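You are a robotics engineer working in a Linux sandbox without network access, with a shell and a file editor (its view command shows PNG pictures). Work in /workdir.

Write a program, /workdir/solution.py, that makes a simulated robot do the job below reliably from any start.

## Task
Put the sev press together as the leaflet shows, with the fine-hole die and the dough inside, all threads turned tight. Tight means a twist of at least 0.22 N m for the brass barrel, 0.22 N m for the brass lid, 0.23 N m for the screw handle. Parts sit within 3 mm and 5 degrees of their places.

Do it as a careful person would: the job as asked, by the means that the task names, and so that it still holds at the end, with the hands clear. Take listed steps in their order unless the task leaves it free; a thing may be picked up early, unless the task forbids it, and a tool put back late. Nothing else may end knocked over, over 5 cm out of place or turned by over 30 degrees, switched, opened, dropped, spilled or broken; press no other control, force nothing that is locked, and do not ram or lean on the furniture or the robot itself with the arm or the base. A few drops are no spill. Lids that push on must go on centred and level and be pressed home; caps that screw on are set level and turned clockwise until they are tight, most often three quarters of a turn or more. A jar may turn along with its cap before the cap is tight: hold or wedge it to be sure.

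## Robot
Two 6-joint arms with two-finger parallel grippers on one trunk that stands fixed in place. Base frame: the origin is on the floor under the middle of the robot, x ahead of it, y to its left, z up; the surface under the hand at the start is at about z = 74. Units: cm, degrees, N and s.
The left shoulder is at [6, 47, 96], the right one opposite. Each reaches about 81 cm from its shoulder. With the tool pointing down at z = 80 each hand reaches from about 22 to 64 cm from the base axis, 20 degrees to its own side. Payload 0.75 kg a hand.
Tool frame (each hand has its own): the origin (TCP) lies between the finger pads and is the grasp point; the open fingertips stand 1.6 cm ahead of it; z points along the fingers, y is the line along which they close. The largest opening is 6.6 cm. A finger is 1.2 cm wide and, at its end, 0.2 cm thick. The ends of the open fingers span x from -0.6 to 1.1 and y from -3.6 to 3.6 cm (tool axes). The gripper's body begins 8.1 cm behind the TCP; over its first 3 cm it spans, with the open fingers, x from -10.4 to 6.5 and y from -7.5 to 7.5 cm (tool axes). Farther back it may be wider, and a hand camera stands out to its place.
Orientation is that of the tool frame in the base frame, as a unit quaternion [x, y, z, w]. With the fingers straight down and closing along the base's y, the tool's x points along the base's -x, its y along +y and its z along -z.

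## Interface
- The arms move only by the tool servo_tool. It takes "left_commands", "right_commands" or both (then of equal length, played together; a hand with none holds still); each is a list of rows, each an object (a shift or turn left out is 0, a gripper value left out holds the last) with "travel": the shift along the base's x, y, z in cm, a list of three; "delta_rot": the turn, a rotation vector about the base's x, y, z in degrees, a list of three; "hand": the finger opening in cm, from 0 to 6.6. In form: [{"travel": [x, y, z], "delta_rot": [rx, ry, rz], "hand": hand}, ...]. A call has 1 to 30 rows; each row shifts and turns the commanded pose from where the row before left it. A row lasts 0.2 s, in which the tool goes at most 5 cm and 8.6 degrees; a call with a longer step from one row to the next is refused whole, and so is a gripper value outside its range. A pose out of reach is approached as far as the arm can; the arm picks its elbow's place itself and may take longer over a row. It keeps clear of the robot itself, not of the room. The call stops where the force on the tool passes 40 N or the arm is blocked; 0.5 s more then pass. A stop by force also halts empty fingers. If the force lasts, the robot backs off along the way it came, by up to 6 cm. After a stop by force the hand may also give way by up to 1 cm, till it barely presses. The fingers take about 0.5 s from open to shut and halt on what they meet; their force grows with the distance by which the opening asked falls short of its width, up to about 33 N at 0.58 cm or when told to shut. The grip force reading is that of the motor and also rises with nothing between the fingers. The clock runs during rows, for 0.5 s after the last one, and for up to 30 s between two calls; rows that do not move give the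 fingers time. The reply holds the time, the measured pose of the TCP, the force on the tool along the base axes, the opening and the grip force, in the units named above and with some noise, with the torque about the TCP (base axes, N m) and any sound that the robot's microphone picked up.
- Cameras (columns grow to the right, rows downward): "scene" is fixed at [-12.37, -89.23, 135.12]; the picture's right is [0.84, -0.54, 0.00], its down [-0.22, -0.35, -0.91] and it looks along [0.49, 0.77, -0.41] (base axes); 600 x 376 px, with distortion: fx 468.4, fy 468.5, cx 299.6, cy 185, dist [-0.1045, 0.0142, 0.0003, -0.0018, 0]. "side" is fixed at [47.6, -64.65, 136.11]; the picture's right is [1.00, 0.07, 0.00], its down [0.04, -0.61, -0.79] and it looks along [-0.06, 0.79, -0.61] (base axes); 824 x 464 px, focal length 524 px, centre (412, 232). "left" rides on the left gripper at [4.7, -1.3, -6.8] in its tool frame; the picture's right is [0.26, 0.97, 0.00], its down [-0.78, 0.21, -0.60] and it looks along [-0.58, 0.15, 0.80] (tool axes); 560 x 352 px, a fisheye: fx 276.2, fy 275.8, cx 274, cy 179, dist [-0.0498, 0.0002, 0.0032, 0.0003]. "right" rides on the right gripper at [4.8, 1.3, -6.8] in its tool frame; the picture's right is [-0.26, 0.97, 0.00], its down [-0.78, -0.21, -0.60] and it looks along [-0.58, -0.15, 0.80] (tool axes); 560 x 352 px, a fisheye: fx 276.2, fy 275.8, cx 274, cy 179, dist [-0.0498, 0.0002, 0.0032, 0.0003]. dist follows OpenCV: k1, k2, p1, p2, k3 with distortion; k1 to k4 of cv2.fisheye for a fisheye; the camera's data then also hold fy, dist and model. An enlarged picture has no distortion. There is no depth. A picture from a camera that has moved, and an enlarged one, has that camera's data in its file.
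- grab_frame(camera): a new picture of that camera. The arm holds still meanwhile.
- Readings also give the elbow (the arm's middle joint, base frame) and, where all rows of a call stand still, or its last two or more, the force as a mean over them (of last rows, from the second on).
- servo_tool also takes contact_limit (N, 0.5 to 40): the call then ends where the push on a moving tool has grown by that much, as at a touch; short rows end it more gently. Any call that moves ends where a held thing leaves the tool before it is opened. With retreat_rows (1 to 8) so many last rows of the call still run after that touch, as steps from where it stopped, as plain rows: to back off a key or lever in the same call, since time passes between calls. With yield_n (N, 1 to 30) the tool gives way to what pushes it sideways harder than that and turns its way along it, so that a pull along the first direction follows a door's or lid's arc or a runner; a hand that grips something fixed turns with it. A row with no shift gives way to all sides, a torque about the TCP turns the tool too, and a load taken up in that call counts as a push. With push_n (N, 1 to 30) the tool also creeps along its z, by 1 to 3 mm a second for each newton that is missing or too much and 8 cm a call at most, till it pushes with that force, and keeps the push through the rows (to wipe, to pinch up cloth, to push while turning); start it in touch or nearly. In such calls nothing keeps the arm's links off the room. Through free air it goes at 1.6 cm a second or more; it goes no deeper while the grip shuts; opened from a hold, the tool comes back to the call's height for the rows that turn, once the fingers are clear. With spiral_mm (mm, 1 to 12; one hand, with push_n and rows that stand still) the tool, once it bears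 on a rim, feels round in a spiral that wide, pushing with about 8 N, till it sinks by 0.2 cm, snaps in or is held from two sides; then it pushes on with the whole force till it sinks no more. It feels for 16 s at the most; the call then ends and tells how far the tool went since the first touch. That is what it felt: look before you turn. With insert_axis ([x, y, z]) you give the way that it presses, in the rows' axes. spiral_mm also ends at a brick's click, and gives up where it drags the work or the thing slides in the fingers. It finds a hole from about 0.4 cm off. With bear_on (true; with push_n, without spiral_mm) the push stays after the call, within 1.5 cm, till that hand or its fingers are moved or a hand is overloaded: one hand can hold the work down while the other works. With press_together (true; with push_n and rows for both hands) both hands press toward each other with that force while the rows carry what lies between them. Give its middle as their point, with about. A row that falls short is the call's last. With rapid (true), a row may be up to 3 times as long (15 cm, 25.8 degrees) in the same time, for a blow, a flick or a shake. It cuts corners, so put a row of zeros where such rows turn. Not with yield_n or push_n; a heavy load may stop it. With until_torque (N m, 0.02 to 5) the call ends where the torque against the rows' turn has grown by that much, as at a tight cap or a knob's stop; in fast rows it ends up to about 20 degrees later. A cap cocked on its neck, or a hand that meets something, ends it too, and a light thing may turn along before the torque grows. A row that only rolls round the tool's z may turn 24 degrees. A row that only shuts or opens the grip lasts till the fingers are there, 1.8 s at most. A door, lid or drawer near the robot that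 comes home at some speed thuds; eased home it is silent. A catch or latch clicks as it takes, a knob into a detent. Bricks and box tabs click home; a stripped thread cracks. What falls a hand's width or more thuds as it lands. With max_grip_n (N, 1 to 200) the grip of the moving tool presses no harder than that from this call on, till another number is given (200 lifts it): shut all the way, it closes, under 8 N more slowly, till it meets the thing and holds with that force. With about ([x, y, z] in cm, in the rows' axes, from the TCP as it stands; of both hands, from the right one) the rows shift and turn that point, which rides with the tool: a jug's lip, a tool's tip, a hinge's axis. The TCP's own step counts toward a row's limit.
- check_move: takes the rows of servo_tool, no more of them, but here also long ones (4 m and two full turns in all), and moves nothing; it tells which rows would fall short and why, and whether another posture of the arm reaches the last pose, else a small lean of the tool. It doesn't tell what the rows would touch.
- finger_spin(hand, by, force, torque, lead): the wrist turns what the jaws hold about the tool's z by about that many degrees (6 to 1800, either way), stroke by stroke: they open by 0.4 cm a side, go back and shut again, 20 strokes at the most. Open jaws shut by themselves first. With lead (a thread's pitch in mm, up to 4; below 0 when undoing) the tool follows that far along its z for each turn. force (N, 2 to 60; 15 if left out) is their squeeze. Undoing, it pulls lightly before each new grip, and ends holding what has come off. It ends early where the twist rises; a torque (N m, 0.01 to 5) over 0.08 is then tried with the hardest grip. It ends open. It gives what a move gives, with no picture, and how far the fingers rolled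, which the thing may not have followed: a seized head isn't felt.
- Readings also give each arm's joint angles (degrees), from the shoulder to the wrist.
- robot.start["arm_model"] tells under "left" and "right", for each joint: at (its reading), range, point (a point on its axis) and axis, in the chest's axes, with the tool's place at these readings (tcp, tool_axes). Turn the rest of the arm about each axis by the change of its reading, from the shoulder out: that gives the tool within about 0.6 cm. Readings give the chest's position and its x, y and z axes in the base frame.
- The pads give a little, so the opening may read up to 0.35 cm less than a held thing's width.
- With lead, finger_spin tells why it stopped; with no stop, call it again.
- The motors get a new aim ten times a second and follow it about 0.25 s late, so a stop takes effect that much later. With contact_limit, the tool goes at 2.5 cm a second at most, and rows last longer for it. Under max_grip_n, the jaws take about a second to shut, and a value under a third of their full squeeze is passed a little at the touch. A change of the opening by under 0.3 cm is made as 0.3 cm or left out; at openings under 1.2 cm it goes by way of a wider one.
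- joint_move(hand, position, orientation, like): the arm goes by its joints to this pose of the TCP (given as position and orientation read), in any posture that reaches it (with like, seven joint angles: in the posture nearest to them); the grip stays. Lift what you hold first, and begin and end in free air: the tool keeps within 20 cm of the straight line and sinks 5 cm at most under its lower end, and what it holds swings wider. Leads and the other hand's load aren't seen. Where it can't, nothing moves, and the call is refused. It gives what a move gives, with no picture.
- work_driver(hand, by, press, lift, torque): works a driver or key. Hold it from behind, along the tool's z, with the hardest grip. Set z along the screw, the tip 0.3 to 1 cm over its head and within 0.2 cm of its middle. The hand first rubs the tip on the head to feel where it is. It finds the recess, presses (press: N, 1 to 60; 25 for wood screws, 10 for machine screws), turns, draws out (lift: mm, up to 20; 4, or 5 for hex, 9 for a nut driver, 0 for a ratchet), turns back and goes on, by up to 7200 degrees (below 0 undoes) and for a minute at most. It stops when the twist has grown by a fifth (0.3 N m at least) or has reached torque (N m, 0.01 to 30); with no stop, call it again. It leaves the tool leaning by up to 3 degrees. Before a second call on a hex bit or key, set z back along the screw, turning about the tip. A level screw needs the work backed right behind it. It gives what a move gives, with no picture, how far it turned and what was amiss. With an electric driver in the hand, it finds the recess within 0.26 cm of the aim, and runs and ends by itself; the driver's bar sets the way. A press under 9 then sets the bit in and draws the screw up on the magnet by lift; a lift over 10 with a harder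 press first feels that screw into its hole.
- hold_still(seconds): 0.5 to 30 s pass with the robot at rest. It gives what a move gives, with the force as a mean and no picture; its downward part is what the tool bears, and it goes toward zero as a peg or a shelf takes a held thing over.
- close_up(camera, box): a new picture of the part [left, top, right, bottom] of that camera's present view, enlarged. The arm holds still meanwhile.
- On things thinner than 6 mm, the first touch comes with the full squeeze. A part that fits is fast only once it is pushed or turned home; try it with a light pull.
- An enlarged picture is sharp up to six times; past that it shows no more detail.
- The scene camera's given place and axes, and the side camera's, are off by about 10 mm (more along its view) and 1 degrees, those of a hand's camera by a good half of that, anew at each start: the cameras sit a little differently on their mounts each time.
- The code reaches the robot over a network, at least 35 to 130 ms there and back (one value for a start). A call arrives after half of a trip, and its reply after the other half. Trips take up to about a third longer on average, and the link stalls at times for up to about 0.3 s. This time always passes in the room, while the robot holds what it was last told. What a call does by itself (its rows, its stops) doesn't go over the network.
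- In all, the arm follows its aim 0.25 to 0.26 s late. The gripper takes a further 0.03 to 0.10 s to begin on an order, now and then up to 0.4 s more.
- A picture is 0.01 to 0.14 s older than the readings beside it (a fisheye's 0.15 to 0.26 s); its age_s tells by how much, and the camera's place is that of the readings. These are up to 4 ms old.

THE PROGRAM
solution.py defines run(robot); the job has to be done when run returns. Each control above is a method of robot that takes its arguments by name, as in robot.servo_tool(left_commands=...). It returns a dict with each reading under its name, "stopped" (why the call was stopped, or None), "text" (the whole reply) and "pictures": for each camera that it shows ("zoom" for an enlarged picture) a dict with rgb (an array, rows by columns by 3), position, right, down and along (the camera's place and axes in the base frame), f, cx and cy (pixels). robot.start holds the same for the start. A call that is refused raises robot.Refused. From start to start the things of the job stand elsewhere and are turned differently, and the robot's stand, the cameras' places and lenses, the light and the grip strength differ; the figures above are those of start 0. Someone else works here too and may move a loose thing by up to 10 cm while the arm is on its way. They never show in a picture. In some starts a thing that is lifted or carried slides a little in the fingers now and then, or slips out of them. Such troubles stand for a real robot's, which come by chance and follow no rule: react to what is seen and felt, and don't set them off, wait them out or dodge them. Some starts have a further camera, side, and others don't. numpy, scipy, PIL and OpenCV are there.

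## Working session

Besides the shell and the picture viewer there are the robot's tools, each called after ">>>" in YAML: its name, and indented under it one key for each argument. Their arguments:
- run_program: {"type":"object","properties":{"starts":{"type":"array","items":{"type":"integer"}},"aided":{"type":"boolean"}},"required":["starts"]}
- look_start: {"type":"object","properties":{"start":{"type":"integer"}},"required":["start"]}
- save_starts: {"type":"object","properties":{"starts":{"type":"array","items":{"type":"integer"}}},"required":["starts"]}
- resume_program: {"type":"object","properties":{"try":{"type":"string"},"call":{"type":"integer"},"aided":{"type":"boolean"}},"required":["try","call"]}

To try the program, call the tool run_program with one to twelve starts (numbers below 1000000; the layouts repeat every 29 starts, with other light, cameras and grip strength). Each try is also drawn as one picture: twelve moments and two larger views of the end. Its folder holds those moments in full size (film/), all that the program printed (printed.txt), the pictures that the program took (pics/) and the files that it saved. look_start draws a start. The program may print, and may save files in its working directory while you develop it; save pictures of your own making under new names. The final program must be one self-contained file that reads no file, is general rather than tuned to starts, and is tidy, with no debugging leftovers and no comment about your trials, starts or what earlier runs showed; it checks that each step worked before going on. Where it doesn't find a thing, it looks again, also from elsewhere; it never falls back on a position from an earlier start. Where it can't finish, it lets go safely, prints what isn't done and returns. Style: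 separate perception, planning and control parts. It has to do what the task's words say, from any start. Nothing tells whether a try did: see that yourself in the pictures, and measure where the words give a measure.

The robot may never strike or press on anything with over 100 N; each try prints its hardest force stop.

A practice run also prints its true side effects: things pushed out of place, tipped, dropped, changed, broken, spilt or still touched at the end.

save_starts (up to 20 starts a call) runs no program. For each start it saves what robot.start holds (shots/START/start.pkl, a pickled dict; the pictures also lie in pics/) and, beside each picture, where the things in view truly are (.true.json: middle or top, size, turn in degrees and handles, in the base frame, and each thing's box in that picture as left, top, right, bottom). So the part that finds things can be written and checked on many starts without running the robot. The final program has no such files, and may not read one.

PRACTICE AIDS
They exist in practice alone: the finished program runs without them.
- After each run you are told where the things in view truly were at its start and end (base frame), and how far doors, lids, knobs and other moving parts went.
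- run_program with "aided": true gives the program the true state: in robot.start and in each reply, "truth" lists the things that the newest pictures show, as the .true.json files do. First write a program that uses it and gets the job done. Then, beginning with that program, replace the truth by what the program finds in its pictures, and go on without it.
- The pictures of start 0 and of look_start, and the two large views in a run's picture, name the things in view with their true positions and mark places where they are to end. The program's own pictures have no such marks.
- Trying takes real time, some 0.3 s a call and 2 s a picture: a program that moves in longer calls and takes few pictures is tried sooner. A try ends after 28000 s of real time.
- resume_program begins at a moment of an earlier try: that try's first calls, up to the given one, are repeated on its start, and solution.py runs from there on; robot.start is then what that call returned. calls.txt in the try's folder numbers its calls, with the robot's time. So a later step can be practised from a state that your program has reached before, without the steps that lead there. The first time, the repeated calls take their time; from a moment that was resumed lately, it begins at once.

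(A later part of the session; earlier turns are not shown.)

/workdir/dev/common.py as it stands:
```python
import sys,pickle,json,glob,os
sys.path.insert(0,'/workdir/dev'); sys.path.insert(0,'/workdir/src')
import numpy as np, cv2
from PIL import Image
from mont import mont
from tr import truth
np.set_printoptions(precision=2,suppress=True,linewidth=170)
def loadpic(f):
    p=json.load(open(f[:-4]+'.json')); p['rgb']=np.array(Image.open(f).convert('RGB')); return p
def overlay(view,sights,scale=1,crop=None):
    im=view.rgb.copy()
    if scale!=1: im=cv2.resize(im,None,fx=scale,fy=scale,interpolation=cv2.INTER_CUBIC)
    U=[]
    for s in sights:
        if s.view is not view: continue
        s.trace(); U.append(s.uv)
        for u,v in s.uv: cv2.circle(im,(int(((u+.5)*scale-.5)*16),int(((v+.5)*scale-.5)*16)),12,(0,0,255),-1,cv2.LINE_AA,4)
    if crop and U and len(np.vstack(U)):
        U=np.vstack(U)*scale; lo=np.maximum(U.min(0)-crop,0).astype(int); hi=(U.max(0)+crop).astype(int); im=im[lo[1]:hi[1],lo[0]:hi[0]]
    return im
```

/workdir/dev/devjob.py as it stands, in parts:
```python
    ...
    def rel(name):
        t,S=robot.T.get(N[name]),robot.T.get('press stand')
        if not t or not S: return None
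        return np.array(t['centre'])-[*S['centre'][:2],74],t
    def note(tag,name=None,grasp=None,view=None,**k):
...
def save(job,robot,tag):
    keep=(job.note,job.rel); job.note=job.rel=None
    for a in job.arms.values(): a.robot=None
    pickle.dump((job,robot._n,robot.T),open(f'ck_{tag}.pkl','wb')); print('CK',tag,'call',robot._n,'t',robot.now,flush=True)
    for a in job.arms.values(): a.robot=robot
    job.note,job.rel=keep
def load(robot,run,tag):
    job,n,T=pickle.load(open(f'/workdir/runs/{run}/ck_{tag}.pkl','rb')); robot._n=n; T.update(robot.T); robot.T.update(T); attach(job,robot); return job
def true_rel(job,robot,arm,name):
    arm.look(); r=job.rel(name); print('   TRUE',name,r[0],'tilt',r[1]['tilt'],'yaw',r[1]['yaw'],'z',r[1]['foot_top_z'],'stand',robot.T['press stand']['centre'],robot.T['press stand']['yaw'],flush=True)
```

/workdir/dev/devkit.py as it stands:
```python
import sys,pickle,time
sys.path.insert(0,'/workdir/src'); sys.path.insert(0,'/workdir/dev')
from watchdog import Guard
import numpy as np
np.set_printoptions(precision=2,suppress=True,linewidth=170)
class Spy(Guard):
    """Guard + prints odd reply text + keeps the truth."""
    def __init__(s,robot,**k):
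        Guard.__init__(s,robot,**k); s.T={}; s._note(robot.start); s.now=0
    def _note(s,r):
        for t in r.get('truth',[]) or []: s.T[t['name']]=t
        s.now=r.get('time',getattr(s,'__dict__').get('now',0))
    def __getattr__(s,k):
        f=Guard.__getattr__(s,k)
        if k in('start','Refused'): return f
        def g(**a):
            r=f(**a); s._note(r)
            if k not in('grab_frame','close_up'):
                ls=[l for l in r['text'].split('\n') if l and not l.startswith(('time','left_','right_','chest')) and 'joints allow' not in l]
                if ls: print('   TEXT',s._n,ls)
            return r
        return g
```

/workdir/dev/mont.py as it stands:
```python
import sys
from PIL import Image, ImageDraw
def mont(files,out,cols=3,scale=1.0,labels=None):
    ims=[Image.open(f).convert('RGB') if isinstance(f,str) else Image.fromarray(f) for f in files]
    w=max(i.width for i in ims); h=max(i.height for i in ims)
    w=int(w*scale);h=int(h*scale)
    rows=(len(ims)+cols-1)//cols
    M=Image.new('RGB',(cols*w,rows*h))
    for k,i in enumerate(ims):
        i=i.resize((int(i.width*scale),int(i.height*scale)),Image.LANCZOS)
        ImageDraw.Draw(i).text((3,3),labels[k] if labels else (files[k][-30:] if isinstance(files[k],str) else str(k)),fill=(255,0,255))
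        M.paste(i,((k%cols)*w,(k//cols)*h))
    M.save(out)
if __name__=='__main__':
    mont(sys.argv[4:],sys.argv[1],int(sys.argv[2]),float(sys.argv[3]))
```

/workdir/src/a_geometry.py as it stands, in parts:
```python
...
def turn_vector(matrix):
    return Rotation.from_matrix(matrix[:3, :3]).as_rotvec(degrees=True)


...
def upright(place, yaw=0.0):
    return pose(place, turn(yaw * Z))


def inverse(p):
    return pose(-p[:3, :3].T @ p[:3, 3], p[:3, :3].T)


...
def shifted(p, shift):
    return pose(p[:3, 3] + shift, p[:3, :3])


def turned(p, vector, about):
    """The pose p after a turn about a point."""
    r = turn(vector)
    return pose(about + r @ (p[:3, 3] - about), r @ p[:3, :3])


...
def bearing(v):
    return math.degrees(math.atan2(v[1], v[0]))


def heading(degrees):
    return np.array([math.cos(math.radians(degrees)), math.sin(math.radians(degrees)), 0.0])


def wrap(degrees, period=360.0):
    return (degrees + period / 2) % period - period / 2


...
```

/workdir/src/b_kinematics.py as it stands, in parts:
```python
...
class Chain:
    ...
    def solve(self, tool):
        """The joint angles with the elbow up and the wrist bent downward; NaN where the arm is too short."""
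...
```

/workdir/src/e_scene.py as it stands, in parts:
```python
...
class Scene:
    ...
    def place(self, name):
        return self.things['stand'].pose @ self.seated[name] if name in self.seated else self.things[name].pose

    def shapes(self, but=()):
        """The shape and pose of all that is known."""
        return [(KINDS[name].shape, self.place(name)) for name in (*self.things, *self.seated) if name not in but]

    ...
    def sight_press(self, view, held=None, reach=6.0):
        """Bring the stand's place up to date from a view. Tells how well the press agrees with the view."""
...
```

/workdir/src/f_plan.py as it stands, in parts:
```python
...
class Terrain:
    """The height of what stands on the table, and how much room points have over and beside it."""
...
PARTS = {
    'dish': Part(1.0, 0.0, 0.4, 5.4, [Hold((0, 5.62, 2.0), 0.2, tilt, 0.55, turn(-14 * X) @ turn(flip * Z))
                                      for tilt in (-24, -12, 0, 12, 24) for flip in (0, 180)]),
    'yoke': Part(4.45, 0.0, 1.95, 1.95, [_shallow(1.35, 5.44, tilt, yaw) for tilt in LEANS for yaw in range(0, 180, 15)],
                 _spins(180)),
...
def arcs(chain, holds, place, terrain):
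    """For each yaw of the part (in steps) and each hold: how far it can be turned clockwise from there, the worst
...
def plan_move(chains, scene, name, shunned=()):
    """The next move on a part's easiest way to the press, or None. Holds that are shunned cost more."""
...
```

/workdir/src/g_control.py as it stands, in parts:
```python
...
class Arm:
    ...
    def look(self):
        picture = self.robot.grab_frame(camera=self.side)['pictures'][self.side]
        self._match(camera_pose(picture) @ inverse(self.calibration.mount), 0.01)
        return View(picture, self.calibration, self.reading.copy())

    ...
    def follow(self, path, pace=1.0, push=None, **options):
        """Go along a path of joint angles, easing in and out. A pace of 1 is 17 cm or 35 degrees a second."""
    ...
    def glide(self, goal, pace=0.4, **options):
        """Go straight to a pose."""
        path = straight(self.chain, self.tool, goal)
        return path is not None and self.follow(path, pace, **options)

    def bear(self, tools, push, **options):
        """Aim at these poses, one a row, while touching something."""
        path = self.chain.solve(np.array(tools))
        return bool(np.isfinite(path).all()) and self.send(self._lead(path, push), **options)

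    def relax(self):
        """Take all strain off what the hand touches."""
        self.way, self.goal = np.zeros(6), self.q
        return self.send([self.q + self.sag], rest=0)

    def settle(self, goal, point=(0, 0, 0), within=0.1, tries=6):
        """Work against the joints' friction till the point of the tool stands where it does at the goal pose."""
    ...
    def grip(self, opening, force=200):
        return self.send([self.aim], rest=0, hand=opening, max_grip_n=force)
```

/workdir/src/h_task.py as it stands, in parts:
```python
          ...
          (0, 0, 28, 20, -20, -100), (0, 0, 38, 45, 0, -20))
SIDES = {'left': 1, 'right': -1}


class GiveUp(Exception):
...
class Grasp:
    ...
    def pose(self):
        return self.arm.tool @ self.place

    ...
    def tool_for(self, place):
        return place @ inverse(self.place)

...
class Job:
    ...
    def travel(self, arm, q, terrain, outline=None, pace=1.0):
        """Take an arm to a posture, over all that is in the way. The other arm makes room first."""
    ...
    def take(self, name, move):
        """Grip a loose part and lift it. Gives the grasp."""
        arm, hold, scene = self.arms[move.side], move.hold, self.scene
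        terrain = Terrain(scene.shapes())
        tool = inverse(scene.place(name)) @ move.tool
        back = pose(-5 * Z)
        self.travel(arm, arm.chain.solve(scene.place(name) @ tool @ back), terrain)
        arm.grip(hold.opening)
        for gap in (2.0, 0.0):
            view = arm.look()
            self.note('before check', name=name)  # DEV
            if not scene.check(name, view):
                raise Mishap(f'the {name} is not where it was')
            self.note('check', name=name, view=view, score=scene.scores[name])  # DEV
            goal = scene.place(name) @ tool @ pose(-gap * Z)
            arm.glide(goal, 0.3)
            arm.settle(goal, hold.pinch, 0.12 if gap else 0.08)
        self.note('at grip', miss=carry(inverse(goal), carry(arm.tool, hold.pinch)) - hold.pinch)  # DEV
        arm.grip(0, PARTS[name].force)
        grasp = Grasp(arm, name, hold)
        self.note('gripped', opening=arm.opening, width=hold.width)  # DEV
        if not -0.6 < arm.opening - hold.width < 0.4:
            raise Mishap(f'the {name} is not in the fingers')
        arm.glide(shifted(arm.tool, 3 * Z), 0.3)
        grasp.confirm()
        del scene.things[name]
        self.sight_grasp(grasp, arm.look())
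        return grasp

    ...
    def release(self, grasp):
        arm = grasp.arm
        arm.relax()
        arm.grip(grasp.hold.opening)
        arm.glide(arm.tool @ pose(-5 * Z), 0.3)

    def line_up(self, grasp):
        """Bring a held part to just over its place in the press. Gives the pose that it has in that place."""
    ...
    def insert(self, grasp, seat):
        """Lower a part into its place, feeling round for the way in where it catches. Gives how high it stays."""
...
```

>>> run_program:
  starts: [24,26]
  aided: true

```text
start 24: the program ran to its end; ended at 265 s after 162 calls; force stops 0; side effects: none; picture: runs/016_start24/film.png
truly, at the start (base frame, cm): press stand middle [36.4, -5.0, 77.2], turned -71.0 degrees; catch dish middle [38.8, 22.6, 76.3], turned -90.0 degrees; brass yoke middle [50.3, 19.1, 76.2], turned -90.0 degrees; fine-hole die middle [23.2, 27.0, 75.4], turned -13.0 degrees; dough roll middle [45.7, -43.9, 76.8], turned 26.0 degrees; brass piston middle [36.6, -27.4, 76.7], turned -89.0 degrees; brass barrel middle [45.1, -32.9, 78.0], turned -139.0 degrees; brass lid middle [36.1, -36.9, 77.0], turned -89.0 degrees; screw handle middle [25.9, -27.9, 76.2], turned 120.0 degrees; barrel board middle [37.2, -32.4, 76.1], turned -89.0 degrees; star die middle [27.5, 15.0, 75.7], turned -90.0 degrees; napkin middle [35.6, -67.9, 75.5], its own corners [[38.2, -65.4, 74.0], [42.6, -71.4, 75.9], [37.0, -81.0, 74.1], [24.5, -58.9, 74.1]], 38% lying open; die board middle [39.3, 19.1, 74.5], turned -90.0 degrees
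truly, at the end (base frame, cm): press stand middle [36.4, -5.0, 77.2], turned -71.0 degrees; catch dish middle [36.4, -4.9, 76.5], turned 105.0 degrees; brass yoke middle [36.4, -5.0, 79.6], turned -72.0 degrees; fine-hole die middle [36.4, -5.0, 81.0], turned 104.0 degrees; dough roll middle [45.7, -43.9, 76.8], turned 26.0 degrees; brass piston middle [36.6, -27.4, 76.7], turned -89.0 degrees; brass barrel middle [45.1, -32.9, 78.0], turned -139.0 degrees; brass lid middle [36.1, -36.9, 77.0], turned -89.0 degrees; screw handle middle [25.9, -27.9, 76.2], turned 120.0 degrees; star die middle [27.5, 15.0, 75.7], turned -90.0 degrees; die board middle [39.3, 19.1, 74.5], turned -90.0 degrees; barrel board middle [37.2, -32.4, 76.1], turned -89.0 degrees; leaflet middle [68.8, -10.4, 87.3], turned -90.0 degrees; napkin middle [35.6, -67.9, 75.5], its own corners [[38.2, -65.4, 74.0], [42.6, -71.4, 75.9], [37.0, -81.0, 74.1], [24.5, -58.9, 74.1]], 38% lying open
.2
117 held score=0.52 yoke at [-0.03 -0.    7.86] tilt 0.2 | err [ 0.07 -0.   -0.14] truetilt 3 yawerr 0.0 inhand [-0.02 -0.02 -0.05] [-1.82 -1.71  3.57]
117 press score=0.61 yoke at [-0.08  0.05  7.78] tilt 0.2 | err [ 0.02  0.05 -0.22] truetilt 3 yawerr 0.2
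120 lined up miss=0.03 yoke at [-0.03  0.03  7.82] tilt 0.4
121 lowered height=1.72 yoke at [ 0.11 -0.54  7.37] tilt 1.9
122 wiggled height=1.11 yoke at [0.09 0.08 6.76] tilt 0.3
123 wiggled height=0.34 yoke at [0.01 0.14 5.99] tilt 0.2
   TRUE yoke [0.  0.  5.6] tilt 0 yaw -71.0 z [78.4, 80.8] stand [36.4, -5.0, 77.2] -71.0
CK yoke call 127 t 218.8
MOVE die left 24
131 check score=0.66 die at [-13.07  32.14   0.79] tilt 26.9 | err [ 0.13  0.14 -0.61] truetilt 17
133 check score=0.53 die at [-13.04  32.17   0.8 ] tilt 31.5 | err [ 0.16  0.17 -0.6 ] truetilt 17
   TEXT 134 ["left hand out of reach, approached as far as the arm can: row 4 (row 4: the arm would meet the robot's body; short by 0.5 cm and 2.0 degrees)"]
   TEXT 135 ["left hand out of reach, approached as far as the arm can: row 1 (row 1: the arm would meet the robot's body; short by 0.7 cm and 3.0 degrees)"]
   TEXT 136 ["left hand out of reach, approached as far as the arm can: row 1 (row 1: the arm would meet the robot's body; short by 0.6 cm and 3.0 degrees)"]
136 at grip miss=[ 0.07  0.08 -0.6 ]
137 gripped opening=4.86 width=4.96
139 held score=0.47 die at [-12.99  31.93   3.7 ] tilt 24.7 | err [ 0.11  0.13 -0.5 ] truetilt 17 inhand [-0.07 -0.03  0.5 ] [1.   5.55 0.28]
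144 held score=0.53 die at [-0.1  -0.14  9.26] tilt 1.1 | err [-0.1  -0.04 -0.64] truetilt 8 inhand [0.02 0.05 0.6 ] [ 0.1   4.66 -0.  ]
144 press score=0.59 die at [-0.11 -0.07  9.26] tilt 1.1 | err [-0.11  0.03 -0.64] truetilt 8
147 held score=0.58 die at [-0.01  0.05  8.27] tilt 1.2 | err [-0.01  0.05 -0.33] truetilt 7 inhand [ 0.07 -0.05  0.42] [0.94 3.84 0.18]
147 press score=0.62 die at [ 0.   -0.12  8.46] tilt 1.2 | err [ 0.   -0.12 -0.14] truetilt 7
150 held score=0.59 die at [ 0.01 -0.03  8.01] tilt 1.5 | err [ 0.01 -0.13 -0.09] truetilt 7 inhand [ 0.09 -0.06  0.43] [1.15 2.58 0.25]
150 press score=0.59 die at [-0.06 -0.05  7.92] tilt 1.5 | err [-0.06 -0.15 -0.18] truetilt 7
156 lined up miss=0.07 die at [ 0.02 -0.05  8.09] tilt 0.8
157 lowered height=0.65 die at [ 0.03 -0.08  7.65] tilt 0.7
158 wiggled height=-0.05 die at [-0.11  0.02  6.95] tilt 0.8
   TRUE die [0. 0. 7.] tilt 0 yaw 104.0 z [80.3, 81.7] stand [36.4, -5.0, 77.2] -71.0
CK die call 162 t 264.9

start 26: the program crashed; ended at 104 s after 48 calls; force stops 0; side effects: none; picture: runs/016_start26/film.png
truly, at the start (base frame, cm): press stand middle [56.8, 0.6, 77.2], turned -96.0 degrees; catch dish middle [51.3, 32.2, 76.3], turned -92.0 degrees; brass yoke middle [68.6, 32.6, 76.0], turned 172.0 degrees; fine-hole die middle [36.9, 43.5, 74.7], turned -120.0 degrees; dough roll middle [60.9, -34.5, 76.8], turned 176.0 degrees; brass piston middle [52.0, -17.0, 76.7], turned -90.0 degrees; brass barrel middle [37.0, -28.4, 77.0], turned -160.0 degrees; brass lid middle [51.3, -26.5, 77.0], turned -90.0 degrees; screw handle middle [42.4, -15.8, 76.2], turned -81.0 degrees; barrel board middle [52.5, -22.0, 76.1], turned -90.0 degrees; star die middle [39.8, 25.0,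 75.7], turned -92.0 degrees; die board middle [51.7, 28.7, 74.5], turned -92.0 degrees; napkin middle [50.6, -57.9, 75.5], its own corners [[53.2, -55.4, 74.0], [57.6, -61.4, 75.9], [52.0, -71.0, 74.1], [39.5, -48.9, 74.1]], 38% lying open
truly, at the end (base frame, cm): press stand middle [56.8, 0.6, 77.2], turned -96.0 degrees; catch dish middle [53.4, 25.8, 76.3], turned -92.0 degrees; brass yoke middle [68.6, 32.6, 76.0], turned 172.0 degrees; fine-hole die middle [36.9, 43.5, 74.7], turned -120.0 degrees; dough roll middle [60.9, -34.5, 76.8], turned 176.0 degrees; brass piston middle [52.0, -17.0, 76.7], turned -90.0 degrees; brass barrel middle [37.0, -28.4, 77.0], turned -160.0 degrees; brass lid middle [51.3, -26.5, 77.0], turned -90.0 degrees; screw handle middle [42.4, -15.8, 76.2], turned -81.0 degrees; die board middle [51.7, 28.7, 74.5], turned -92.0 degrees; star die middle [39.8, 25.0, 75.7], turned -92.0 degrees; napkin middle [50.6, -57.9, 75.5], its own corners [[53.2, -55.4, 74.0], [57.6, -61.4, 75.9], [52.0, -71.0, 74.1], [39.5, -48.9, 74.1]], 38% lying open; stove leg middle [50.0, 40.5, 36.9], turned 90.0 degrees
{'dough': 0.83, 'lid': 0.68, 'piston': 0.67, 'die': 0.67, 'star die': 0.61, 'dish': 0.53, 'yoke': 0.57, 'handle': np.float64(0.49)}
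CK survey call 44 t 69.5
MOVE dish left 0
Traceback (most recent call last):
  File "solution.py", line 8, in run
    g=job.take(name,m); seat=job.line_up(g); job.insert(g,seat); job.release(g); job.scene.seated[name]=seat
  File "/workdir/src/h_task.py", line 133, in take
    raise Mishap(f'the {name} is not where it was')
h_task.Mishap: the dish is not where it was
```

```bash
cd /workdir; head -24 runs/016_start24/printed.txt | cut -c1-170; tail -3 runs/016_start24/calls.txt | cut -c1-200; cd runs/016_start24; python3 ../../dev/mont.py /tmp/m.png 2 0.62 ov0117_press_yoke.jpg ov0133_check_die.jpg ov0150_press_die.jpg $(ls ov*check_yoke.jpg | tail -1)
```

```text
{'dough': 0.8, 'piston': 0.66, 'barrel': np.float64(0.63), 'handle': np.float64(0.58), 'yoke': 0.58, 'lid': np.float64(0.56), 'star die': 0.54, 'die': 0.61, 'dish': 0.47}
CK survey call 45 t 75.4
MOVE dish left 0
49 check score=0.59 dish at [ 2.44 27.65  2.34] tilt 0.0 | err [0.04 0.05 0.04] truetilt 0
56 check score=0.61 dish at [ 2.45 27.64  2.3 ] tilt 0.0 | err [ 0.05  0.04 -0.  ] truetilt 0
62 at grip miss=[ 0.02 -0.07 -0.1 ]
63 gripped opening=0.35 width=0.20
65 held score=0.41 dish at [ 2.34 27.95  4.8 ] tilt 1.8 | err [-0.16  0.15 -0.2 ] truetilt 1 inhand [ 0.04 -0.03  0.29] [0.61 0.63 0.12]
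71 held score=0.45 dish at [-0.06 -0.1   9.57] tilt 1.2 | err [ 0.14 -0.   -0.13] truetilt 1 inhand [ 0.1  -0.08  0.2 ] [-0.11 -0.49  0.47]
71 press score=0.71 dish at [ 0.01 -0.19  9.63] tilt 1.2 | err [ 0.21 -0.09 -0.07] truetilt 1
76 held score=0.48 dish at [-0.13 -0.03  3.41] tilt 1.6 | err [ 0.07 -0.13  0.11] truetilt 1 inhand [ 0.17 -0.06 -0.01] [-1.69 -0.65  0.89]
76 press score=0.45 dish at [-0.01 -0.18  3.43] tilt 1.6 | err [ 0.19 -0.28  0.13] truetilt 1
79 held score=0.51 dish at [ 0.02 -0.05  2.99] tilt 0.3 | err [ 0.12 -0.25  0.09] truetilt 2 inhand [ 0.21 -0.08 -0.09] [-1.74 -0.68  1.02]
79 press score=0.42 dish at [ 0.13 -0.2   3.  ] tilt 0.3 | err [ 0.23 -0.4   0.1 ] truetilt 2
85 lined up miss=0.20 dish at [ 0.07 -0.18  3.16] tilt 0.7
86 lowered height=0.54 dish at [ 0.17 -0.24  2.89] tilt 1.1
87 wiggled height=0.50 dish at [ 0.18 -0.21  2.85] tilt 0.7
88 wiggled height=0.52 dish at [ 0.18 -0.22  2.87] tilt 1.1
   TRUE dish [0.  0.1 2.5] tilt 0 yaw 105.0 z [75.2, 77.9] stand [36.4, -5.0, 77.2] -71.0
CK dish call 92 t 161.8
MOVE yoke left 12
95 check score=0.57 yoke at [14.1  23.74  2.22] tilt 0.0 | err [ 0.2  -0.36  0.02] truetilt 0 yawerr 1.1
98 check score=0.49 yoke at [14.09 23.69  2.2 ] tilt 0.0 | err [ 0.19 -0.41  0.  ] truetilt 0 yawerr 1.0
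101 at grip miss=[-0.01 -0.03  0.1 ]
160 262.9 s servo_tool
161 264.9 s servo_tool
162 264.9 s grab_frame
```

View /tmp/m.png

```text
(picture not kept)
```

```bash
cd /workdir
sed -i "s/'dish': Part(1.0,/'dish': Part(1.2,/; s/'yoke': Part(4.45/'yoke': Part(4.42/" src/f_plan.py
cat > solution.py <<'E'
import sys; sys.path.insert(0,'/workdir/dev')
from devjob import *
def run(robot):
    robot=Spy(robot,total=1500); job=load(robot,'016_start24','die'); job.scene.seated['dish'][2,3]=1.2
    name='barrel'
    m=plan_move({s:a.chain for s,a in job.arms.items()},job.scene,name); print('MOVE',name,m.side,m.hold.tilt,m.spot)
    g=job.take(name,m); seat=job.line_up(g); job.g=g; job.seat=seat; save(job,robot,'lined')
    arm=g.arm; place=job.scene.place('stand')@seat
    def rep(t):
        arm.look(); r=job.rel(name)
        print(t,'h %.2f'%(g.pose[2,3]-place[2,3]),'xy',(g.pose-place)[:2,3],'yaw %.1f'%bearing(g.pose[:3,0]),'F',arm.force,'M',arm.torque,'| true',r[0],r[1]['tilt'],r[1]['yaw'],flush=True)
    h=g.pose[2,3]-place[2,3]
    arm.bear([g.tool_for(shifted(place,s*Z)) for s in np.arange(h,0.3,-.3)],((0,0,0),g.foot)); rep('low')
    for k in range(2):
        h=g.pose[2,3]-place[2,3]
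        arm.bear([g.tool_for(shifted(place,h*Z+.25*min(1,a/120,(720-a)/120)*heading(a))) for a in np.arange(1,19)*40],(-3*Z,g.foot)); rep('wig')
    save(job,robot,'down')
    for k in range(5):
        h=g.pose[2,3]-place[2,3]
        arm.bear([g.tool_for(shifted(place,h*Z)@upright((0,0,0),-20*k-a)) for a in (5,10,15,20)],(-3*Z,g.foot)); rep('turn')
    save(job,robot,'turned')
E
```

```text
(no output)
```

>>> resume_program:
  try: "016_start24"
  call: 162
  aided: true

```text
start 24: the program crashed; ended at 275 s after 6 calls; force stops 0; side effects: none; picture: runs/017_start24/film.png
truly, at the start (base frame, cm): press stand middle [36.4, -5.0, 77.2], turned -71.0 degrees; catch dish middle [38.8, 22.6, 76.3], turned -90.0 degrees; brass yoke middle [50.3, 19.1, 76.2], turned -90.0 degrees; fine-hole die middle [23.2, 27.0, 75.4], turned -13.0 degrees; dough roll middle [45.7, -43.9, 76.8], turned 26.0 degrees; brass piston middle [36.6, -27.4, 76.7], turned -89.0 degrees; brass barrel middle [45.1, -32.9, 78.0], turned -139.0 degrees; brass lid middle [36.1, -36.9, 77.0], turned -89.0 degrees; screw handle middle [25.9, -27.9, 76.2], turned 120.0 degrees; barrel board middle [37.2, -32.4, 76.1], turned -89.0 degrees; star die middle [27.5, 15.0, 75.7], turned -90.0 degrees; napkin middle [35.6, -67.9, 75.5], its own corners [[38.2, -65.4, 74.0], [42.6, -71.4, 75.9], [37.0, -81.0, 74.1], [24.5, -58.9, 74.1]], 38% lying open; die board middle [39.3, 19.1, 74.5], turned -90.0 degrees
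truly, at the end (base frame, cm): press stand middle [36.4, -5.0, 77.2], turned -71.0 degrees; catch dish middle [36.4, -4.9, 76.5], turned 105.0 degrees; brass yoke middle [36.4, -5.0, 79.6], turned -72.0 degrees; fine-hole die middle [36.4, -5.0, 81.0], turned 104.0 degrees; dough roll middle [45.7, -43.9, 76.8], turned 26.0 degrees; brass piston middle [36.6, -27.4, 76.7], turned -89.0 degrees; brass barrel middle [45.1, -32.9, 78.0], turned -139.0 degrees; brass lid middle [36.1, -36.9, 77.0], turned -89.0 degrees; screw handle middle [25.9, -27.9, 76.2], turned 120.0 degrees; barrel board middle [37.2, -32.4, 76.1], turned -89.0 degrees; leaflet middle [68.8, -10.4, 87.3], turned -90.0 degrees; napkin middle [35.6, -67.9, 75.5], its own corners [[38.2, -65.4, 74.0], [42.6, -71.4, 75.9], [37.0, -81.0, 74.1], [24.5, -58.9, 74.1]], 38% lying open; die board middle [39.3, 19.1, 74.5], turned -90.0 degrees; star die middle [27.5, 15.0, 75.7], turned -90.0 degrees
MOVE barrel right 75 None
166 check score=0.49 barrel at [  8.77 -27.98   3.87] tilt 93.8 | err [ 0.07 -0.08 -0.13] truetilt 93
Traceback (most recent call last):
  File "solution.py", line 7, in run
    g=job.take(name,m); seat=job.line_up(g); job.g=g; job.seat=seat; save(job,robot,'lined')
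  File "/workdir/src/h_task.py", line 133, in take
    raise Mishap(f'the {name} is not where it was')
h_task.Mishap: the barrel is not where it was
```

```bash
cd /workdir; sed -i "s/            if not scene.check(name, view):/            if not scene.check(name, view) and gap:/" src/h_task.py
```

```text
(no output)
```

>>> resume_program:
  try: "016_start24"
  call: 162
  aided: true

```text
start 24: the program ran to its end; ended at 319 s after 42 calls; force stops 0; side effects: press barrel is still touched; picture: runs/018_start24/film.png
truly, at the start (base frame, cm): press stand middle [36.4, -5.0, 77.2], turned -71.0 degrees; catch dish middle [38.8, 22.6, 76.3], turned -90.0 degrees; brass yoke middle [50.3, 19.1, 76.2], turned -90.0 degrees; fine-hole die middle [23.2, 27.0, 75.4], turned -13.0 degrees; dough roll middle [45.7, -43.9, 76.8], turned 26.0 degrees; brass piston middle [36.6, -27.4, 76.7], turned -89.0 degrees; brass barrel middle [45.1, -32.9, 78.0], turned -139.0 degrees; brass lid middle [36.1, -36.9, 77.0], turned -89.0 degrees; screw handle middle [25.9, -27.9, 76.2], turned 120.0 degrees; barrel board middle [37.2, -32.4, 76.1], turned -89.0 degrees; star die middle [27.5, 15.0, 75.7], turned -90.0 degrees; napkin middle [35.6, -67.9, 75.5], its own corners [[38.2, -65.4, 74.0], [42.6, -71.4, 75.9], [37.0, -81.0, 74.1], [24.5, -58.9, 74.1]], 38% lying open; die board middle [39.3, 19.1, 74.5], turned -90.0 degrees
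truly, at the end (base frame, cm): press stand middle [36.4, -5.0, 77.2], turned -71.0 degrees; catch dish middle [36.4, -4.9, 76.5], turned 105.0 degrees; brass yoke middle [36.4, -5.0, 79.6], turned -71.0 degrees; fine-hole die middle [36.3, -5.0, 81.0], turned 105.0 degrees; dough roll middle [45.7, -43.9, 76.8], turned 26.0 degrees; brass piston middle [36.6, -27.4, 76.7], turned -89.0 degrees; brass barrel middle [36.3, -5.1, 84.4], turned 138.0 degrees; brass lid middle [36.1, -36.9, 77.0], turned -89.0 degrees; screw handle middle [25.8, -27.7, 76.2], turned 120.0 degrees; star die middle [27.5, 15.0, 75.7], turned -90.0 degrees; die board middle [39.3, 19.1, 74.5], turned -90.0 degrees; barrel board middle [37.2, -32.4, 76.1], turned -89.0 degrees; leaflet middle [68.8, -10.4, 87.3], turned -90.0 degrees
MOVE barrel right 75 None
166 check score=0.50 barrel at [  8.81 -27.96   3.85] tilt 93.9 | err [ 0.11 -0.06 -0.15] truetilt 93
169 check score=0.39 barrel at [  8.83 -27.96   3.97] tilt 93.8 | err [ 0.13 -0.06 -0.03] truetilt 93
171 at grip miss=[ 0.01 -0.07  0.01]
172 gripped opening=5.57 width=5.48
174 held score=0.44 barrel at [  8.27 -28.05   6.53] tilt 92.8 | err [-0.13 -0.15 -0.07] truetilt 93 inhand [ 0.26  0.   -0.08] [-0.08  0.79 -0.26]
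181 held score=0.48 barrel at [-0.06 -0.1  13.92] tilt 0.5 | err [-0.16 -0.2  -0.18] truetilt 0 inhand [ 0.41  0.06 -0.09] [-0.    0.23 -0.02]
181 press score=0.54 barrel at [ 0.2  -0.06 14.04] tilt 0.5 | err [ 0.1  -0.16 -0.06] truetilt 0
185 held score=0.50 barrel at [-0.2  -0.15 11.78] tilt 1.2 | err [-0.   -0.15 -0.02] truetilt 1 inhand [ 0.43  0.03 -0.22] [-0.1   1.58 -0.31]
185 press score=0.54 barrel at [-0.19  0.07 11.84] tilt 1.2 | err [0.01 0.07 0.04] truetilt 1
188 held score=0.49 barrel at [-0.02 -0.   11.28] tilt 0.5 | err [-0.02 -0.    0.08] truetilt 1 inhand [ 0.44  0.03 -0.22] [-0.1   1.64 -0.29]
188 press score=0.54 barrel at [-0.08 -0.15 11.2 ] tilt 0.5 | err [-0.08 -0.15  0.  ] truetilt 1
189 lined up miss=0.05 barrel at [ 0.07  0.   11.43] tilt 0.4
CK lined call 189 t 302.1
low h 0.70 xy [-0.11  0.02] yaw -141.9 F [-1.  -3.8  0.8] M [-0.15  0.05 -0.04] | true [ 0.   0.1 10.7] 1 -142.0
wig h 0.46 xy [-0.09 -0.15] yaw -141.7 F [-2.  -4.6  5.4] M [ 0.11 -0.02  0.05] | true [ 0.   0.  10.4] 0 -142.0
wig h 0.42 xy [ 0.03 -0.1 ] yaw -142.0 F [-1.4 -5.3  6.5] M [0.03 0.04 0.06] | true [ 0.   0.  10.4] 1 -142.0
CK down call 195 t 312.6
turn h 0.41 xy [-0.08 -0.09] yaw -161.7 F [ 0.6 -1.7  4.9] M [0.07 0.05 0.1 ] | true [ 0.   0.  10.4] 0 -162.0
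turn h 0.39 xy [-0.16 -0.1 ] yaw 177.7 F [ 2.  -0.9  4. ] M [ 0.29 -0.01  0.19] | true [ 0.   0.  10.4] 0 178.0
turn h 0.40 xy [-0.2  -0.08] yaw 157.7 F [ 1.6 -0.8  3.7] M [ 0.29 -0.12  0.18] | true [-0.1  0.  10.4] 1 158.0
turn h 0.34 xy [-0.21 -0.07] yaw 137.5 F [ 1.3 -1.3  5.1] M [ 0.27 -0.32  0.25] | true [-0.1 -0.1 10.4] 1 138.0
turn h 0.34 xy [-0.22 -0.08] yaw 137.5 F [ 1.3 -1.3  5.1] M [ 0.27 -0.32  0.25] | true [-0.1 -0.1 10.4] 1 138.0
CK turned call 204 t 319.0
```

```bash
cd /workdir; cat > solution.py <<'E'
import sys; sys.path.insert(0,'/workdir/dev')
from devjob import *
def run(robot):
    robot=Spy(robot,total=1500); job=load(robot,'018_start24','turned'); name='barrel'; g=job.g; arm=g.arm; sc=job.scene
    job.release(g); true_rel(job,robot,arm,name)
    hold=PARTS[name].twists[2]; T=Terrain(sc.shapes()); place=sc.place('stand')@pose(6.05*Z)
    L,c,tools=arcs(arm.chain,[hold],place,T); i=(c+200/np.maximum(L,1))[:,0].argmin(); print(L[i],c[i]); tool=tools[i,0]
    sc.seated[name]=pose(6.05*Z); T=Terrain(sc.shapes())
    job.travel(arm,arm.chain.solve(tool@pose(-4*Z)),T); print('press',sc.sight_press(arm.look()))
    tool=shifted(tool,(sc.place('stand')@pose(6.05*Z)-place)[:3,3]); place=sc.place('stand')@pose(6.05*Z)
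    def rep(t):
        arm.look(); r=job.rel(name)
        print(t,'h %.2f'%(arm.tool[2,3]-tool[2,3]),'yaw %.1f'%bearing(arm.tool[:3,0]),'F',arm.force,'M',arm.torque,'lag6 %.2f'%(arm.aim-arm.reading)[5],'| true',r[0],r[1]['tilt'],r[1]['yaw'],'yoke',robot.T['brass yoke']['yaw'],flush=True)
    for k in range(6):
        arm.glide(tool,.5); arm.settle(tool,hold.pinch,.1); arm.relax(); arm.grip(0,15); rep('grip')
        if k==0: save(job,robot,'regrip')
        t0=arm.tool; done=False
        for j in range(4):
            ok=arm.bear([turned(t0,-(45*j+a)*Z,place[:3,3]) for a in np.arange(1,7)*7.5],(-2*Z,hold.pinch),until_torque=0.3); rep('turn')
            if not ok: done=True; break
        if done: break
        arm.relax(); arm.grip(OPEN); t1=arm.tool
        arm.follow(arm.chain.solve(np.array([turned(t1,a*Z,place[:3,3]) for a in range(10,181,10)])))
    save(job,robot,'tight')
E
```

```text
(no output)
```

>>> resume_program:
  try: "018_start24"
  call: 204
  aided: true

```text
start 24: the program ran to its end; ended at 456 s after 109 calls; force stops 0; side effects: none; picture: runs/019_start24/film.png
truly, at the start (base frame, cm): press stand middle [36.4, -5.0, 77.2], turned -71.0 degrees; catch dish middle [38.8, 22.6, 76.3], turned -90.0 degrees; brass yoke middle [50.3, 19.1, 76.2], turned -90.0 degrees; fine-hole die middle [23.2, 27.0, 75.4], turned -13.0 degrees; dough roll middle [45.7, -43.9, 76.8], turned 26.0 degrees; brass piston middle [36.6, -27.4, 76.7], turned -89.0 degrees; brass barrel middle [45.1, -32.9, 78.0], turned -139.0 degrees; brass lid middle [36.1, -36.9, 77.0], turned -89.0 degrees; screw handle middle [25.9, -27.9, 76.2], turned 120.0 degrees; barrel board middle [37.2, -32.4, 76.1], turned -89.0 degrees; star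 die middle [27.5, 15.0, 75.7], turned -90.0 degrees; napkin middle [35.6, -67.9, 75.5], its own corners [[38.2, -65.4, 74.0], [42.6, -71.4, 75.9], [37.0, -81.0, 74.1], [24.5, -58.9, 74.1]], 38% lying open; die board middle [39.3, 19.1, 74.5], turned -90.0 degrees
truly, at the end (base frame, cm): press stand middle [36.4, -5.0, 77.2], turned -71.0 degrees; catch dish middle [36.4, -4.9, 76.5], turned 105.0 degrees; brass yoke middle [36.4, -5.0, 79.6], turned -72.0 degrees; fine-hole die middle [36.5, -5.0, 81.0], turned 111.0 degrees; dough roll middle [45.7, -43.9, 76.8], turned 26.0 degrees; brass piston middle [36.6, -27.4, 76.7], turned -89.0 degrees; brass barrel middle [36.4, -5.0, 83.9], turned -142.0 degrees; brass lid middle [36.1, -36.9, 77.0], turned -89.0 degrees; screw handle middle [25.8, -27.7, 76.2], turned 120.0 degrees; star die middle [27.5, 15.0, 75.7], turned -90.0 degrees; die board middle [39.3, 19.1, 74.5], turned -90.0 degrees; barrel board middle [37.2, -32.4, 76.1], turned -89.0 degrees; leaflet middle [68.8, -10.4, 87.3], turned -90.0 degrees
 [-2.9 -3.3  3.8] M [0.06 0.27 0.08] lag6 1.82 | true [ 0.1  0.  10.2] 0 -176.0 yoke -71.0
turn h -0.14 yaw -171.4 F [1.4 2.5 0.1] M [0.28 0.04 0.13] lag6 1.53 | true [ 0.1  0.  10.2] 0 139.0 yoke -71.0
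grip h 0.06 yaw 8.3 F [-0.9 -2.3  1. ] M [-0.09  0.03 -0.03] lag6 2.42 | true [ 0.1  0.  10.2] 0 138.0 yoke -71.0
turn h 0.02 yaw -36.6 F [3.7 3.3 6.8] M [-0.27  0.12  0.11] lag6 2.81 | true [ 0.1  0.  10.2] 0 93.0 yoke -71.0
turn h -0.02 yaw -81.9 F [-1.5 -3.3  4.7] M [-0.14  0.26  0.1 ] lag6 2.34 | true [ 0.1  0.  10.2] 0 48.0 yoke -71.0
turn h -0.05 yaw -126.8 F [-5.7 -7.9  3.1] M [0.24 0.22 0.12] lag6 1.85 | true [ 0.1  0.  10.1] 0 3.0 yoke -71.0
turn h -0.05 yaw -171.7 F [2.7 4.7 1.3] M [0.23 0.1  0.12] lag6 1.51 | true [ 0.1  0.  10.1] 1 -42.0 yoke -71.0
grip h 0.09 yaw 8.3 F [3.2 6.  0.6] M [-0.17  0.04  0.01] lag6 2.20 | true [ 0.1  0.  10.1] 0 -42.0 yoke -71.0
turn h 0.09 yaw -36.5 F [-1.4 -3.4  2.8] M [-0.08  0.17  0.07] lag6 2.70 | true [ 0.   0.  10.1] 1 -87.0 yoke -71.0
turn h 0.06 yaw -81.4 F [-4.9 -7.7  2.9] M [0.02 0.2  0.13] lag6 2.55 | true [ 0.   0.  10.1] 1 -132.0 yoke -71.0
turn h 0.03 yaw -126.6 F [-5.  -7.4  3.1] M [0.19 0.27 0.09] lag6 2.07 | true [ 0.1  0.  10.1] 0 -177.0 yoke -71.0
turn h -0.02 yaw -171.7 F [1.1 2.7 0.4] M [0.3  0.05 0.1 ] lag6 1.34 | true [ 0.1  0.  10. ] 0 137.0 yoke -71.0
grip h -0.13 yaw 8.5 F [-1.  -1.6 -0.6] M [ 0.27 -0.06  0.  ] lag6 2.32 | true [ 0.  0. 10.] 0 137.0 yoke -71.0
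turn h -0.21 yaw -36.5 F [ 0.2 -1.4  6.8] M [-0.03 -0.08  0.1 ] lag6 2.71 | true [ 0.  0. 10.] 0 92.0 yoke -72.0
turn h -0.23 yaw -81.7 F [-1.8 -2.2  4.5] M [-0.14  0.17  0.09] lag6 2.36 | true [ 0.  0. 10.] 0 47.0 yoke -72.0
turn h -0.26 yaw -126.5 F [-0.2  0.9  5.5] M [0.03 0.31 0.07] lag6 1.99 | true [ 0.1  0.1 10. ] 1 1.0 yoke -71.0
turn h -0.34 yaw -171.4 F [ 2.   3.9 -0.5] M [ 0.2  -0.08  0.11] lag6 1.52 | true [ 0.1  0.  10. ] 0 -45.0 yoke -71.0
grip h -0.00 yaw 7.9 F [ 0.5  1.7 -0.5] M [ 0.21 -0.12  0.01] lag6 2.54 | true [ 0.  0. 10.] 0 -45.0 yoke -72.0
turn h -0.02 yaw -37.4 F [ 0.1 -2.2  3.4] M [0.01 0.01 0.12] lag6 2.69 | true [ 0.  0. 10.] 0 -91.0 yoke -72.0
turn h -0.06 yaw -81.7 F [-1.  -2.7  3.9] M [-0.16  0.26  0.43] lag6 3.02 | true [0.  0.  9.9] 1 -135.0 yoke -72.0
turn h -0.25 yaw -127.5 F [-5.1 -6.6  0.4] M [0.03 0.1  0.06] lag6 1.66 | true [-0.1  0.   9.9] 1 -139.0 yoke -72.0
turn h -0.24 yaw -172.0 F [ 1.4  2.9 -0.2] M [0.09 0.06 0.19] lag6 1.74 | true [0.  0.  9.9] 0 -142.0 yoke -72.0
CK tight call 313 t 456.2
```

```bash
cd /workdir
cat > solution.py <<'E'
import sys; sys.path.insert(0,'/workdir/dev')
from devjob import *
def run(robot):
    robot=Spy(robot,total=1500); job=load(robot,'019_start24','tight'); name='barrel'; arm=job.arms['right']; sc=job.scene
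    hold=PARTS[name].twists[2]; place=sc.place('stand')@pose(6.05*Z)
    def rep(t):
        arm.look(); r=job.rel(name)
        print(t,'yaw %.1f'%bearing(arm.tool[:3,0]),'Mz',arm.torque[2],'op',arm.opening,'| true',r[0][2].round(1),r[1]['yaw'],'stand',robot.T['press stand']['yaw'],flush=True)
    arm.relax(); arm.grip(OPEN); t1=arm.tool
    arm.follow(arm.chain.solve(np.array([turned(t1,a*Z,place[:3,3]) for a in range(10,121,10)])))
    print('lag',arm.aim-arm.reading,arm.force,arm.torque)
    arm.relax(); arm.grip(0,200); t0=arm.tool; rep('grip')
    for a in (1,2,3,4,6,8,11,14,18,14,11,8,5,2,-2,-6,-10,-15,-20,-30,-45):
        arm.bear([turned(t0,-a*Z,place[:3,3])],(-1*Z,hold.pinch),rest=0); rep(a)
    ok=arm.bear([turned(t0,-a*Z,place[:3,3]) for a in range(-41,50,4)],(-1*Z,hold.pinch),until_torque=0.3,rest=0); rep('until')
    save(job,robot,'tight')
E
```

```text
(no output)
```

>>> resume_program:
  try: "019_start24"
  call: 313
  aided: true

```text
start 24: the program ran to its end; ended at 493 s after 51 calls; force stops 0; side effects: press barrel is still touched; picture: runs/020_start24/film.png
truly, at the start (base frame, cm): press stand middle [36.4, -5.0, 77.2], turned -71.0 degrees; catch dish middle [38.8, 22.6, 76.3], turned -90.0 degrees; brass yoke middle [50.3, 19.1, 76.2], turned -90.0 degrees; fine-hole die middle [23.2, 27.0, 75.4], turned -13.0 degrees; dough roll middle [45.7, -43.9, 76.8], turned 26.0 degrees; brass piston middle [36.6, -27.4, 76.7], turned -89.0 degrees; brass barrel middle [45.1, -32.9, 78.0], turned -139.0 degrees; brass lid middle [36.1, -36.9, 77.0], turned -89.0 degrees; screw handle middle [25.9, -27.9, 76.2], turned 120.0 degrees; barrel board middle [37.2, -32.4, 76.1], turned -89.0 degrees; star die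 middle [27.5, 15.0, 75.7], turned -90.0 degrees; napkin middle [35.6, -67.9, 75.5], its own corners [[38.2, -65.4, 74.0], [42.6, -71.4, 75.9], [37.0, -81.0, 74.1], [24.5, -58.9, 74.1]], 38% lying open; die board middle [39.3, 19.1, 74.5], turned -90.0 degrees
truly, at the end (base frame, cm): press stand middle [36.4, -5.0, 77.2], turned -71.0 degrees; catch dish middle [36.4, -4.9, 76.5], turned 105.0 degrees; brass yoke middle [36.4, -5.0, 79.6], turned -72.0 degrees; fine-hole die middle [36.5, -4.9, 81.0], turned 111.0 degrees; dough roll middle [45.7, -43.9, 76.8], turned 26.0 degrees; brass piston middle [36.6, -27.4, 76.7], turned -89.0 degrees; brass barrel middle [36.4, -5.0, 83.9], turned -133.0 degrees; brass lid middle [36.1, -36.9, 77.0], turned -89.0 degrees; screw handle middle [25.8, -27.7, 76.2], turned 120.0 degrees; star die middle [27.5, 15.0, 75.7], turned -90.0 degrees; die board middle [39.3, 19.1, 74.5], turned -90.0 degrees; barrel board middle [37.2, -32.4, 76.1], turned -89.0 degrees; leaflet middle [68.8, -10.4, 87.3], turned -90.0 degrees
lag [ 1.62 -1.58 -0.35  0.77 -0.6   0.95] [4.5 6.1 0.1] [-0.07  0.02 -0.09]
grip yaw 127.9 Mz 0.02 op 5.57 | true 9.9 -142.0 stand -71.0
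1 yaw 127.3 Mz 0.32 op 5.57 | true 9.9 -142.0 stand -71.0
2 yaw 126.6 Mz 0.38 op 5.57 | true 9.9 -142.0 stand -71.0
3 yaw 125.8 Mz 0.33 op 5.57 | true 9.9 -142.0 stand -71.0
4 yaw 124.9 Mz 0.35 op 5.57 | true 9.9 -142.0 stand -71.0
6 yaw 122.9 Mz 0.33 op 5.57 | true 9.9 -142.0 stand -71.0
8 yaw 120.5 Mz 0.15 op 5.54 | true 9.9 -142.0 stand -71.0
11 yaw 117.7 Mz 0.29 op 5.5 | true 9.9 -142.0 stand -71.0
14 yaw 115.2 Mz 0.58 op 5.5 | true 9.9 -142.0 stand -71.0
18 yaw 111.8 Mz 0.68 op 5.54 | true 9.9 -142.0 stand -71.0
14 yaw 113.6 Mz -0.26 op 5.5 | true 9.9 -142.0 stand -71.0
11 yaw 116.2 Mz -0.46 op 5.5 | true 9.9 -142.0 stand -71.0
8 yaw 119.1 Mz -0.51 op 5.5 | true 9.9 -139.0 stand -71.0
5 yaw 121.8 Mz -0.5 op 5.47 | true 9.9 -136.0 stand -71.0
2 yaw 125.0 Mz -0.47 op 5.47 | true 9.9 -133.0 stand -71.0
-2 yaw 129.2 Mz -0.4 op 5.47 | true 9.9 -129.0 stand -71.0
-6 yaw 133.6 Mz -0.34 op 5.47 | true 9.9 -125.0 stand -71.0
-10 yaw 137.3 Mz -0.29 op 5.47 | true 9.9 -121.0 stand -71.0
-15 yaw 142.9 Mz -0.2 op 5.47 | true 9.9 -115.0 stand -71.0
-20 yaw 147.9 Mz -0.11 op 5.47 | true 9.9 -110.0 stand -71.0
-30 yaw 157.9 Mz -0.13 op 5.47 | true 10.0 -100.0 stand -71.0
-45 yaw 173.0 Mz -0.12 op 5.47 | true 10.0 -85.0 stand -71.0
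   TEXT 363 ['stopped in row 13 (right hand): the torque grew by the amount asked; the commanded pose is now the measured one']
until yaw 125.0 Mz -0.28 op 5.47 | true 9.9 -133.0 stand -71.0
CK tight call 364 t 493.0
```

```bash
cd /workdir
python3 - <<'E'
p='/workdir/src/h_task.py'; s=open(p).read()
s+='''
    # ---------------------------------------------------------------------------- threads

    def stroke(self, grasp, arc):
        """Turn a held part clockwise by the arc at most. Gives how far it went, and whether it stopped hard."""
        arm, axis = grasp.arm, self.scene.place('stand')[:3, 3]
        arm.relax()
        start = arm.tool
        angles = np.linspace(0, arc, int(arc / 7) + 2)[1:]
        tools = [shifted(turned(start, -a * Z, axis), -a / 360 * 0.15 * Z) for a in angles]
        free = arm.bear(tools, (-2 * Z, grasp.foot), rest=0, until_torque=TWIST)
        went = wrap(-turn_vector(arm.tool @ inverse(start))[2] - arc / 2) + arc / 2
        self.note('stroke', arc=arc, went=went, free=free, M=arm.torque, F=arm.force, h=grasp.pose[2, 3] - TABLE)  # DEV
        return went, not free
'''
s=s.replace("SIDES = {'left': 1, 'right': -1}\n","SIDES = {'left': 1, 'right': -1}\nTWIST = 0.35   # N m at which a thread counts as tight\n")
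open(p,'w').write(s)
E
cat > solution.py <<'E'
import sys; sys.path.insert(0,'/workdir/dev')
from devjob import *
def run(robot):
    robot=Spy(robot,total=1500); job=load(robot,'020_start24','tight'); arm=job.arms['right']; sc=job.scene
    arm.relax(); arm.grip(OPEN); arm.glide(arm.tool@pose(-4*Z)); sc.seated['barrel']=pose(5.65*Z)
    for name in ('dough','piston','lid'):
        m=plan_move({s:a.chain for s,a in job.arms.items()},job.scene,name); print('MOVE',name,m.side,m.hold.tilt,m.spot,'lag',arm.aim-arm.reading)
        g=job.take(name,m); seat=job.line_up(g); job.insert(g,seat)
        if name!='lid': job.release(g); sc.seated[name]=seat
        true_rel(job,robot,g.arm,name); job.g=g; save(job,robot,name)
    for k in range(10):
        went,hard=job.stroke(g,180); true_rel(job,robot,g.arm,name)
        arm.relax(); arm.grip(g.hold.opening); t1=arm.tool; ax=sc.place('stand')[:3,3]
        if hard: break
        arm.follow(arm.chain.solve(np.array([turned(t1,a*Z,ax) for a in range(10,181,10)])))
        arm.settle(g.tool_for(upright((*ax[:2],87.25+.1),bearing(g.pose[:3,0]))),g.hold.pinch); arm.relax(); arm.grip(0)
    save(job,robot,'tight')
E
```

```text
(no output)
```

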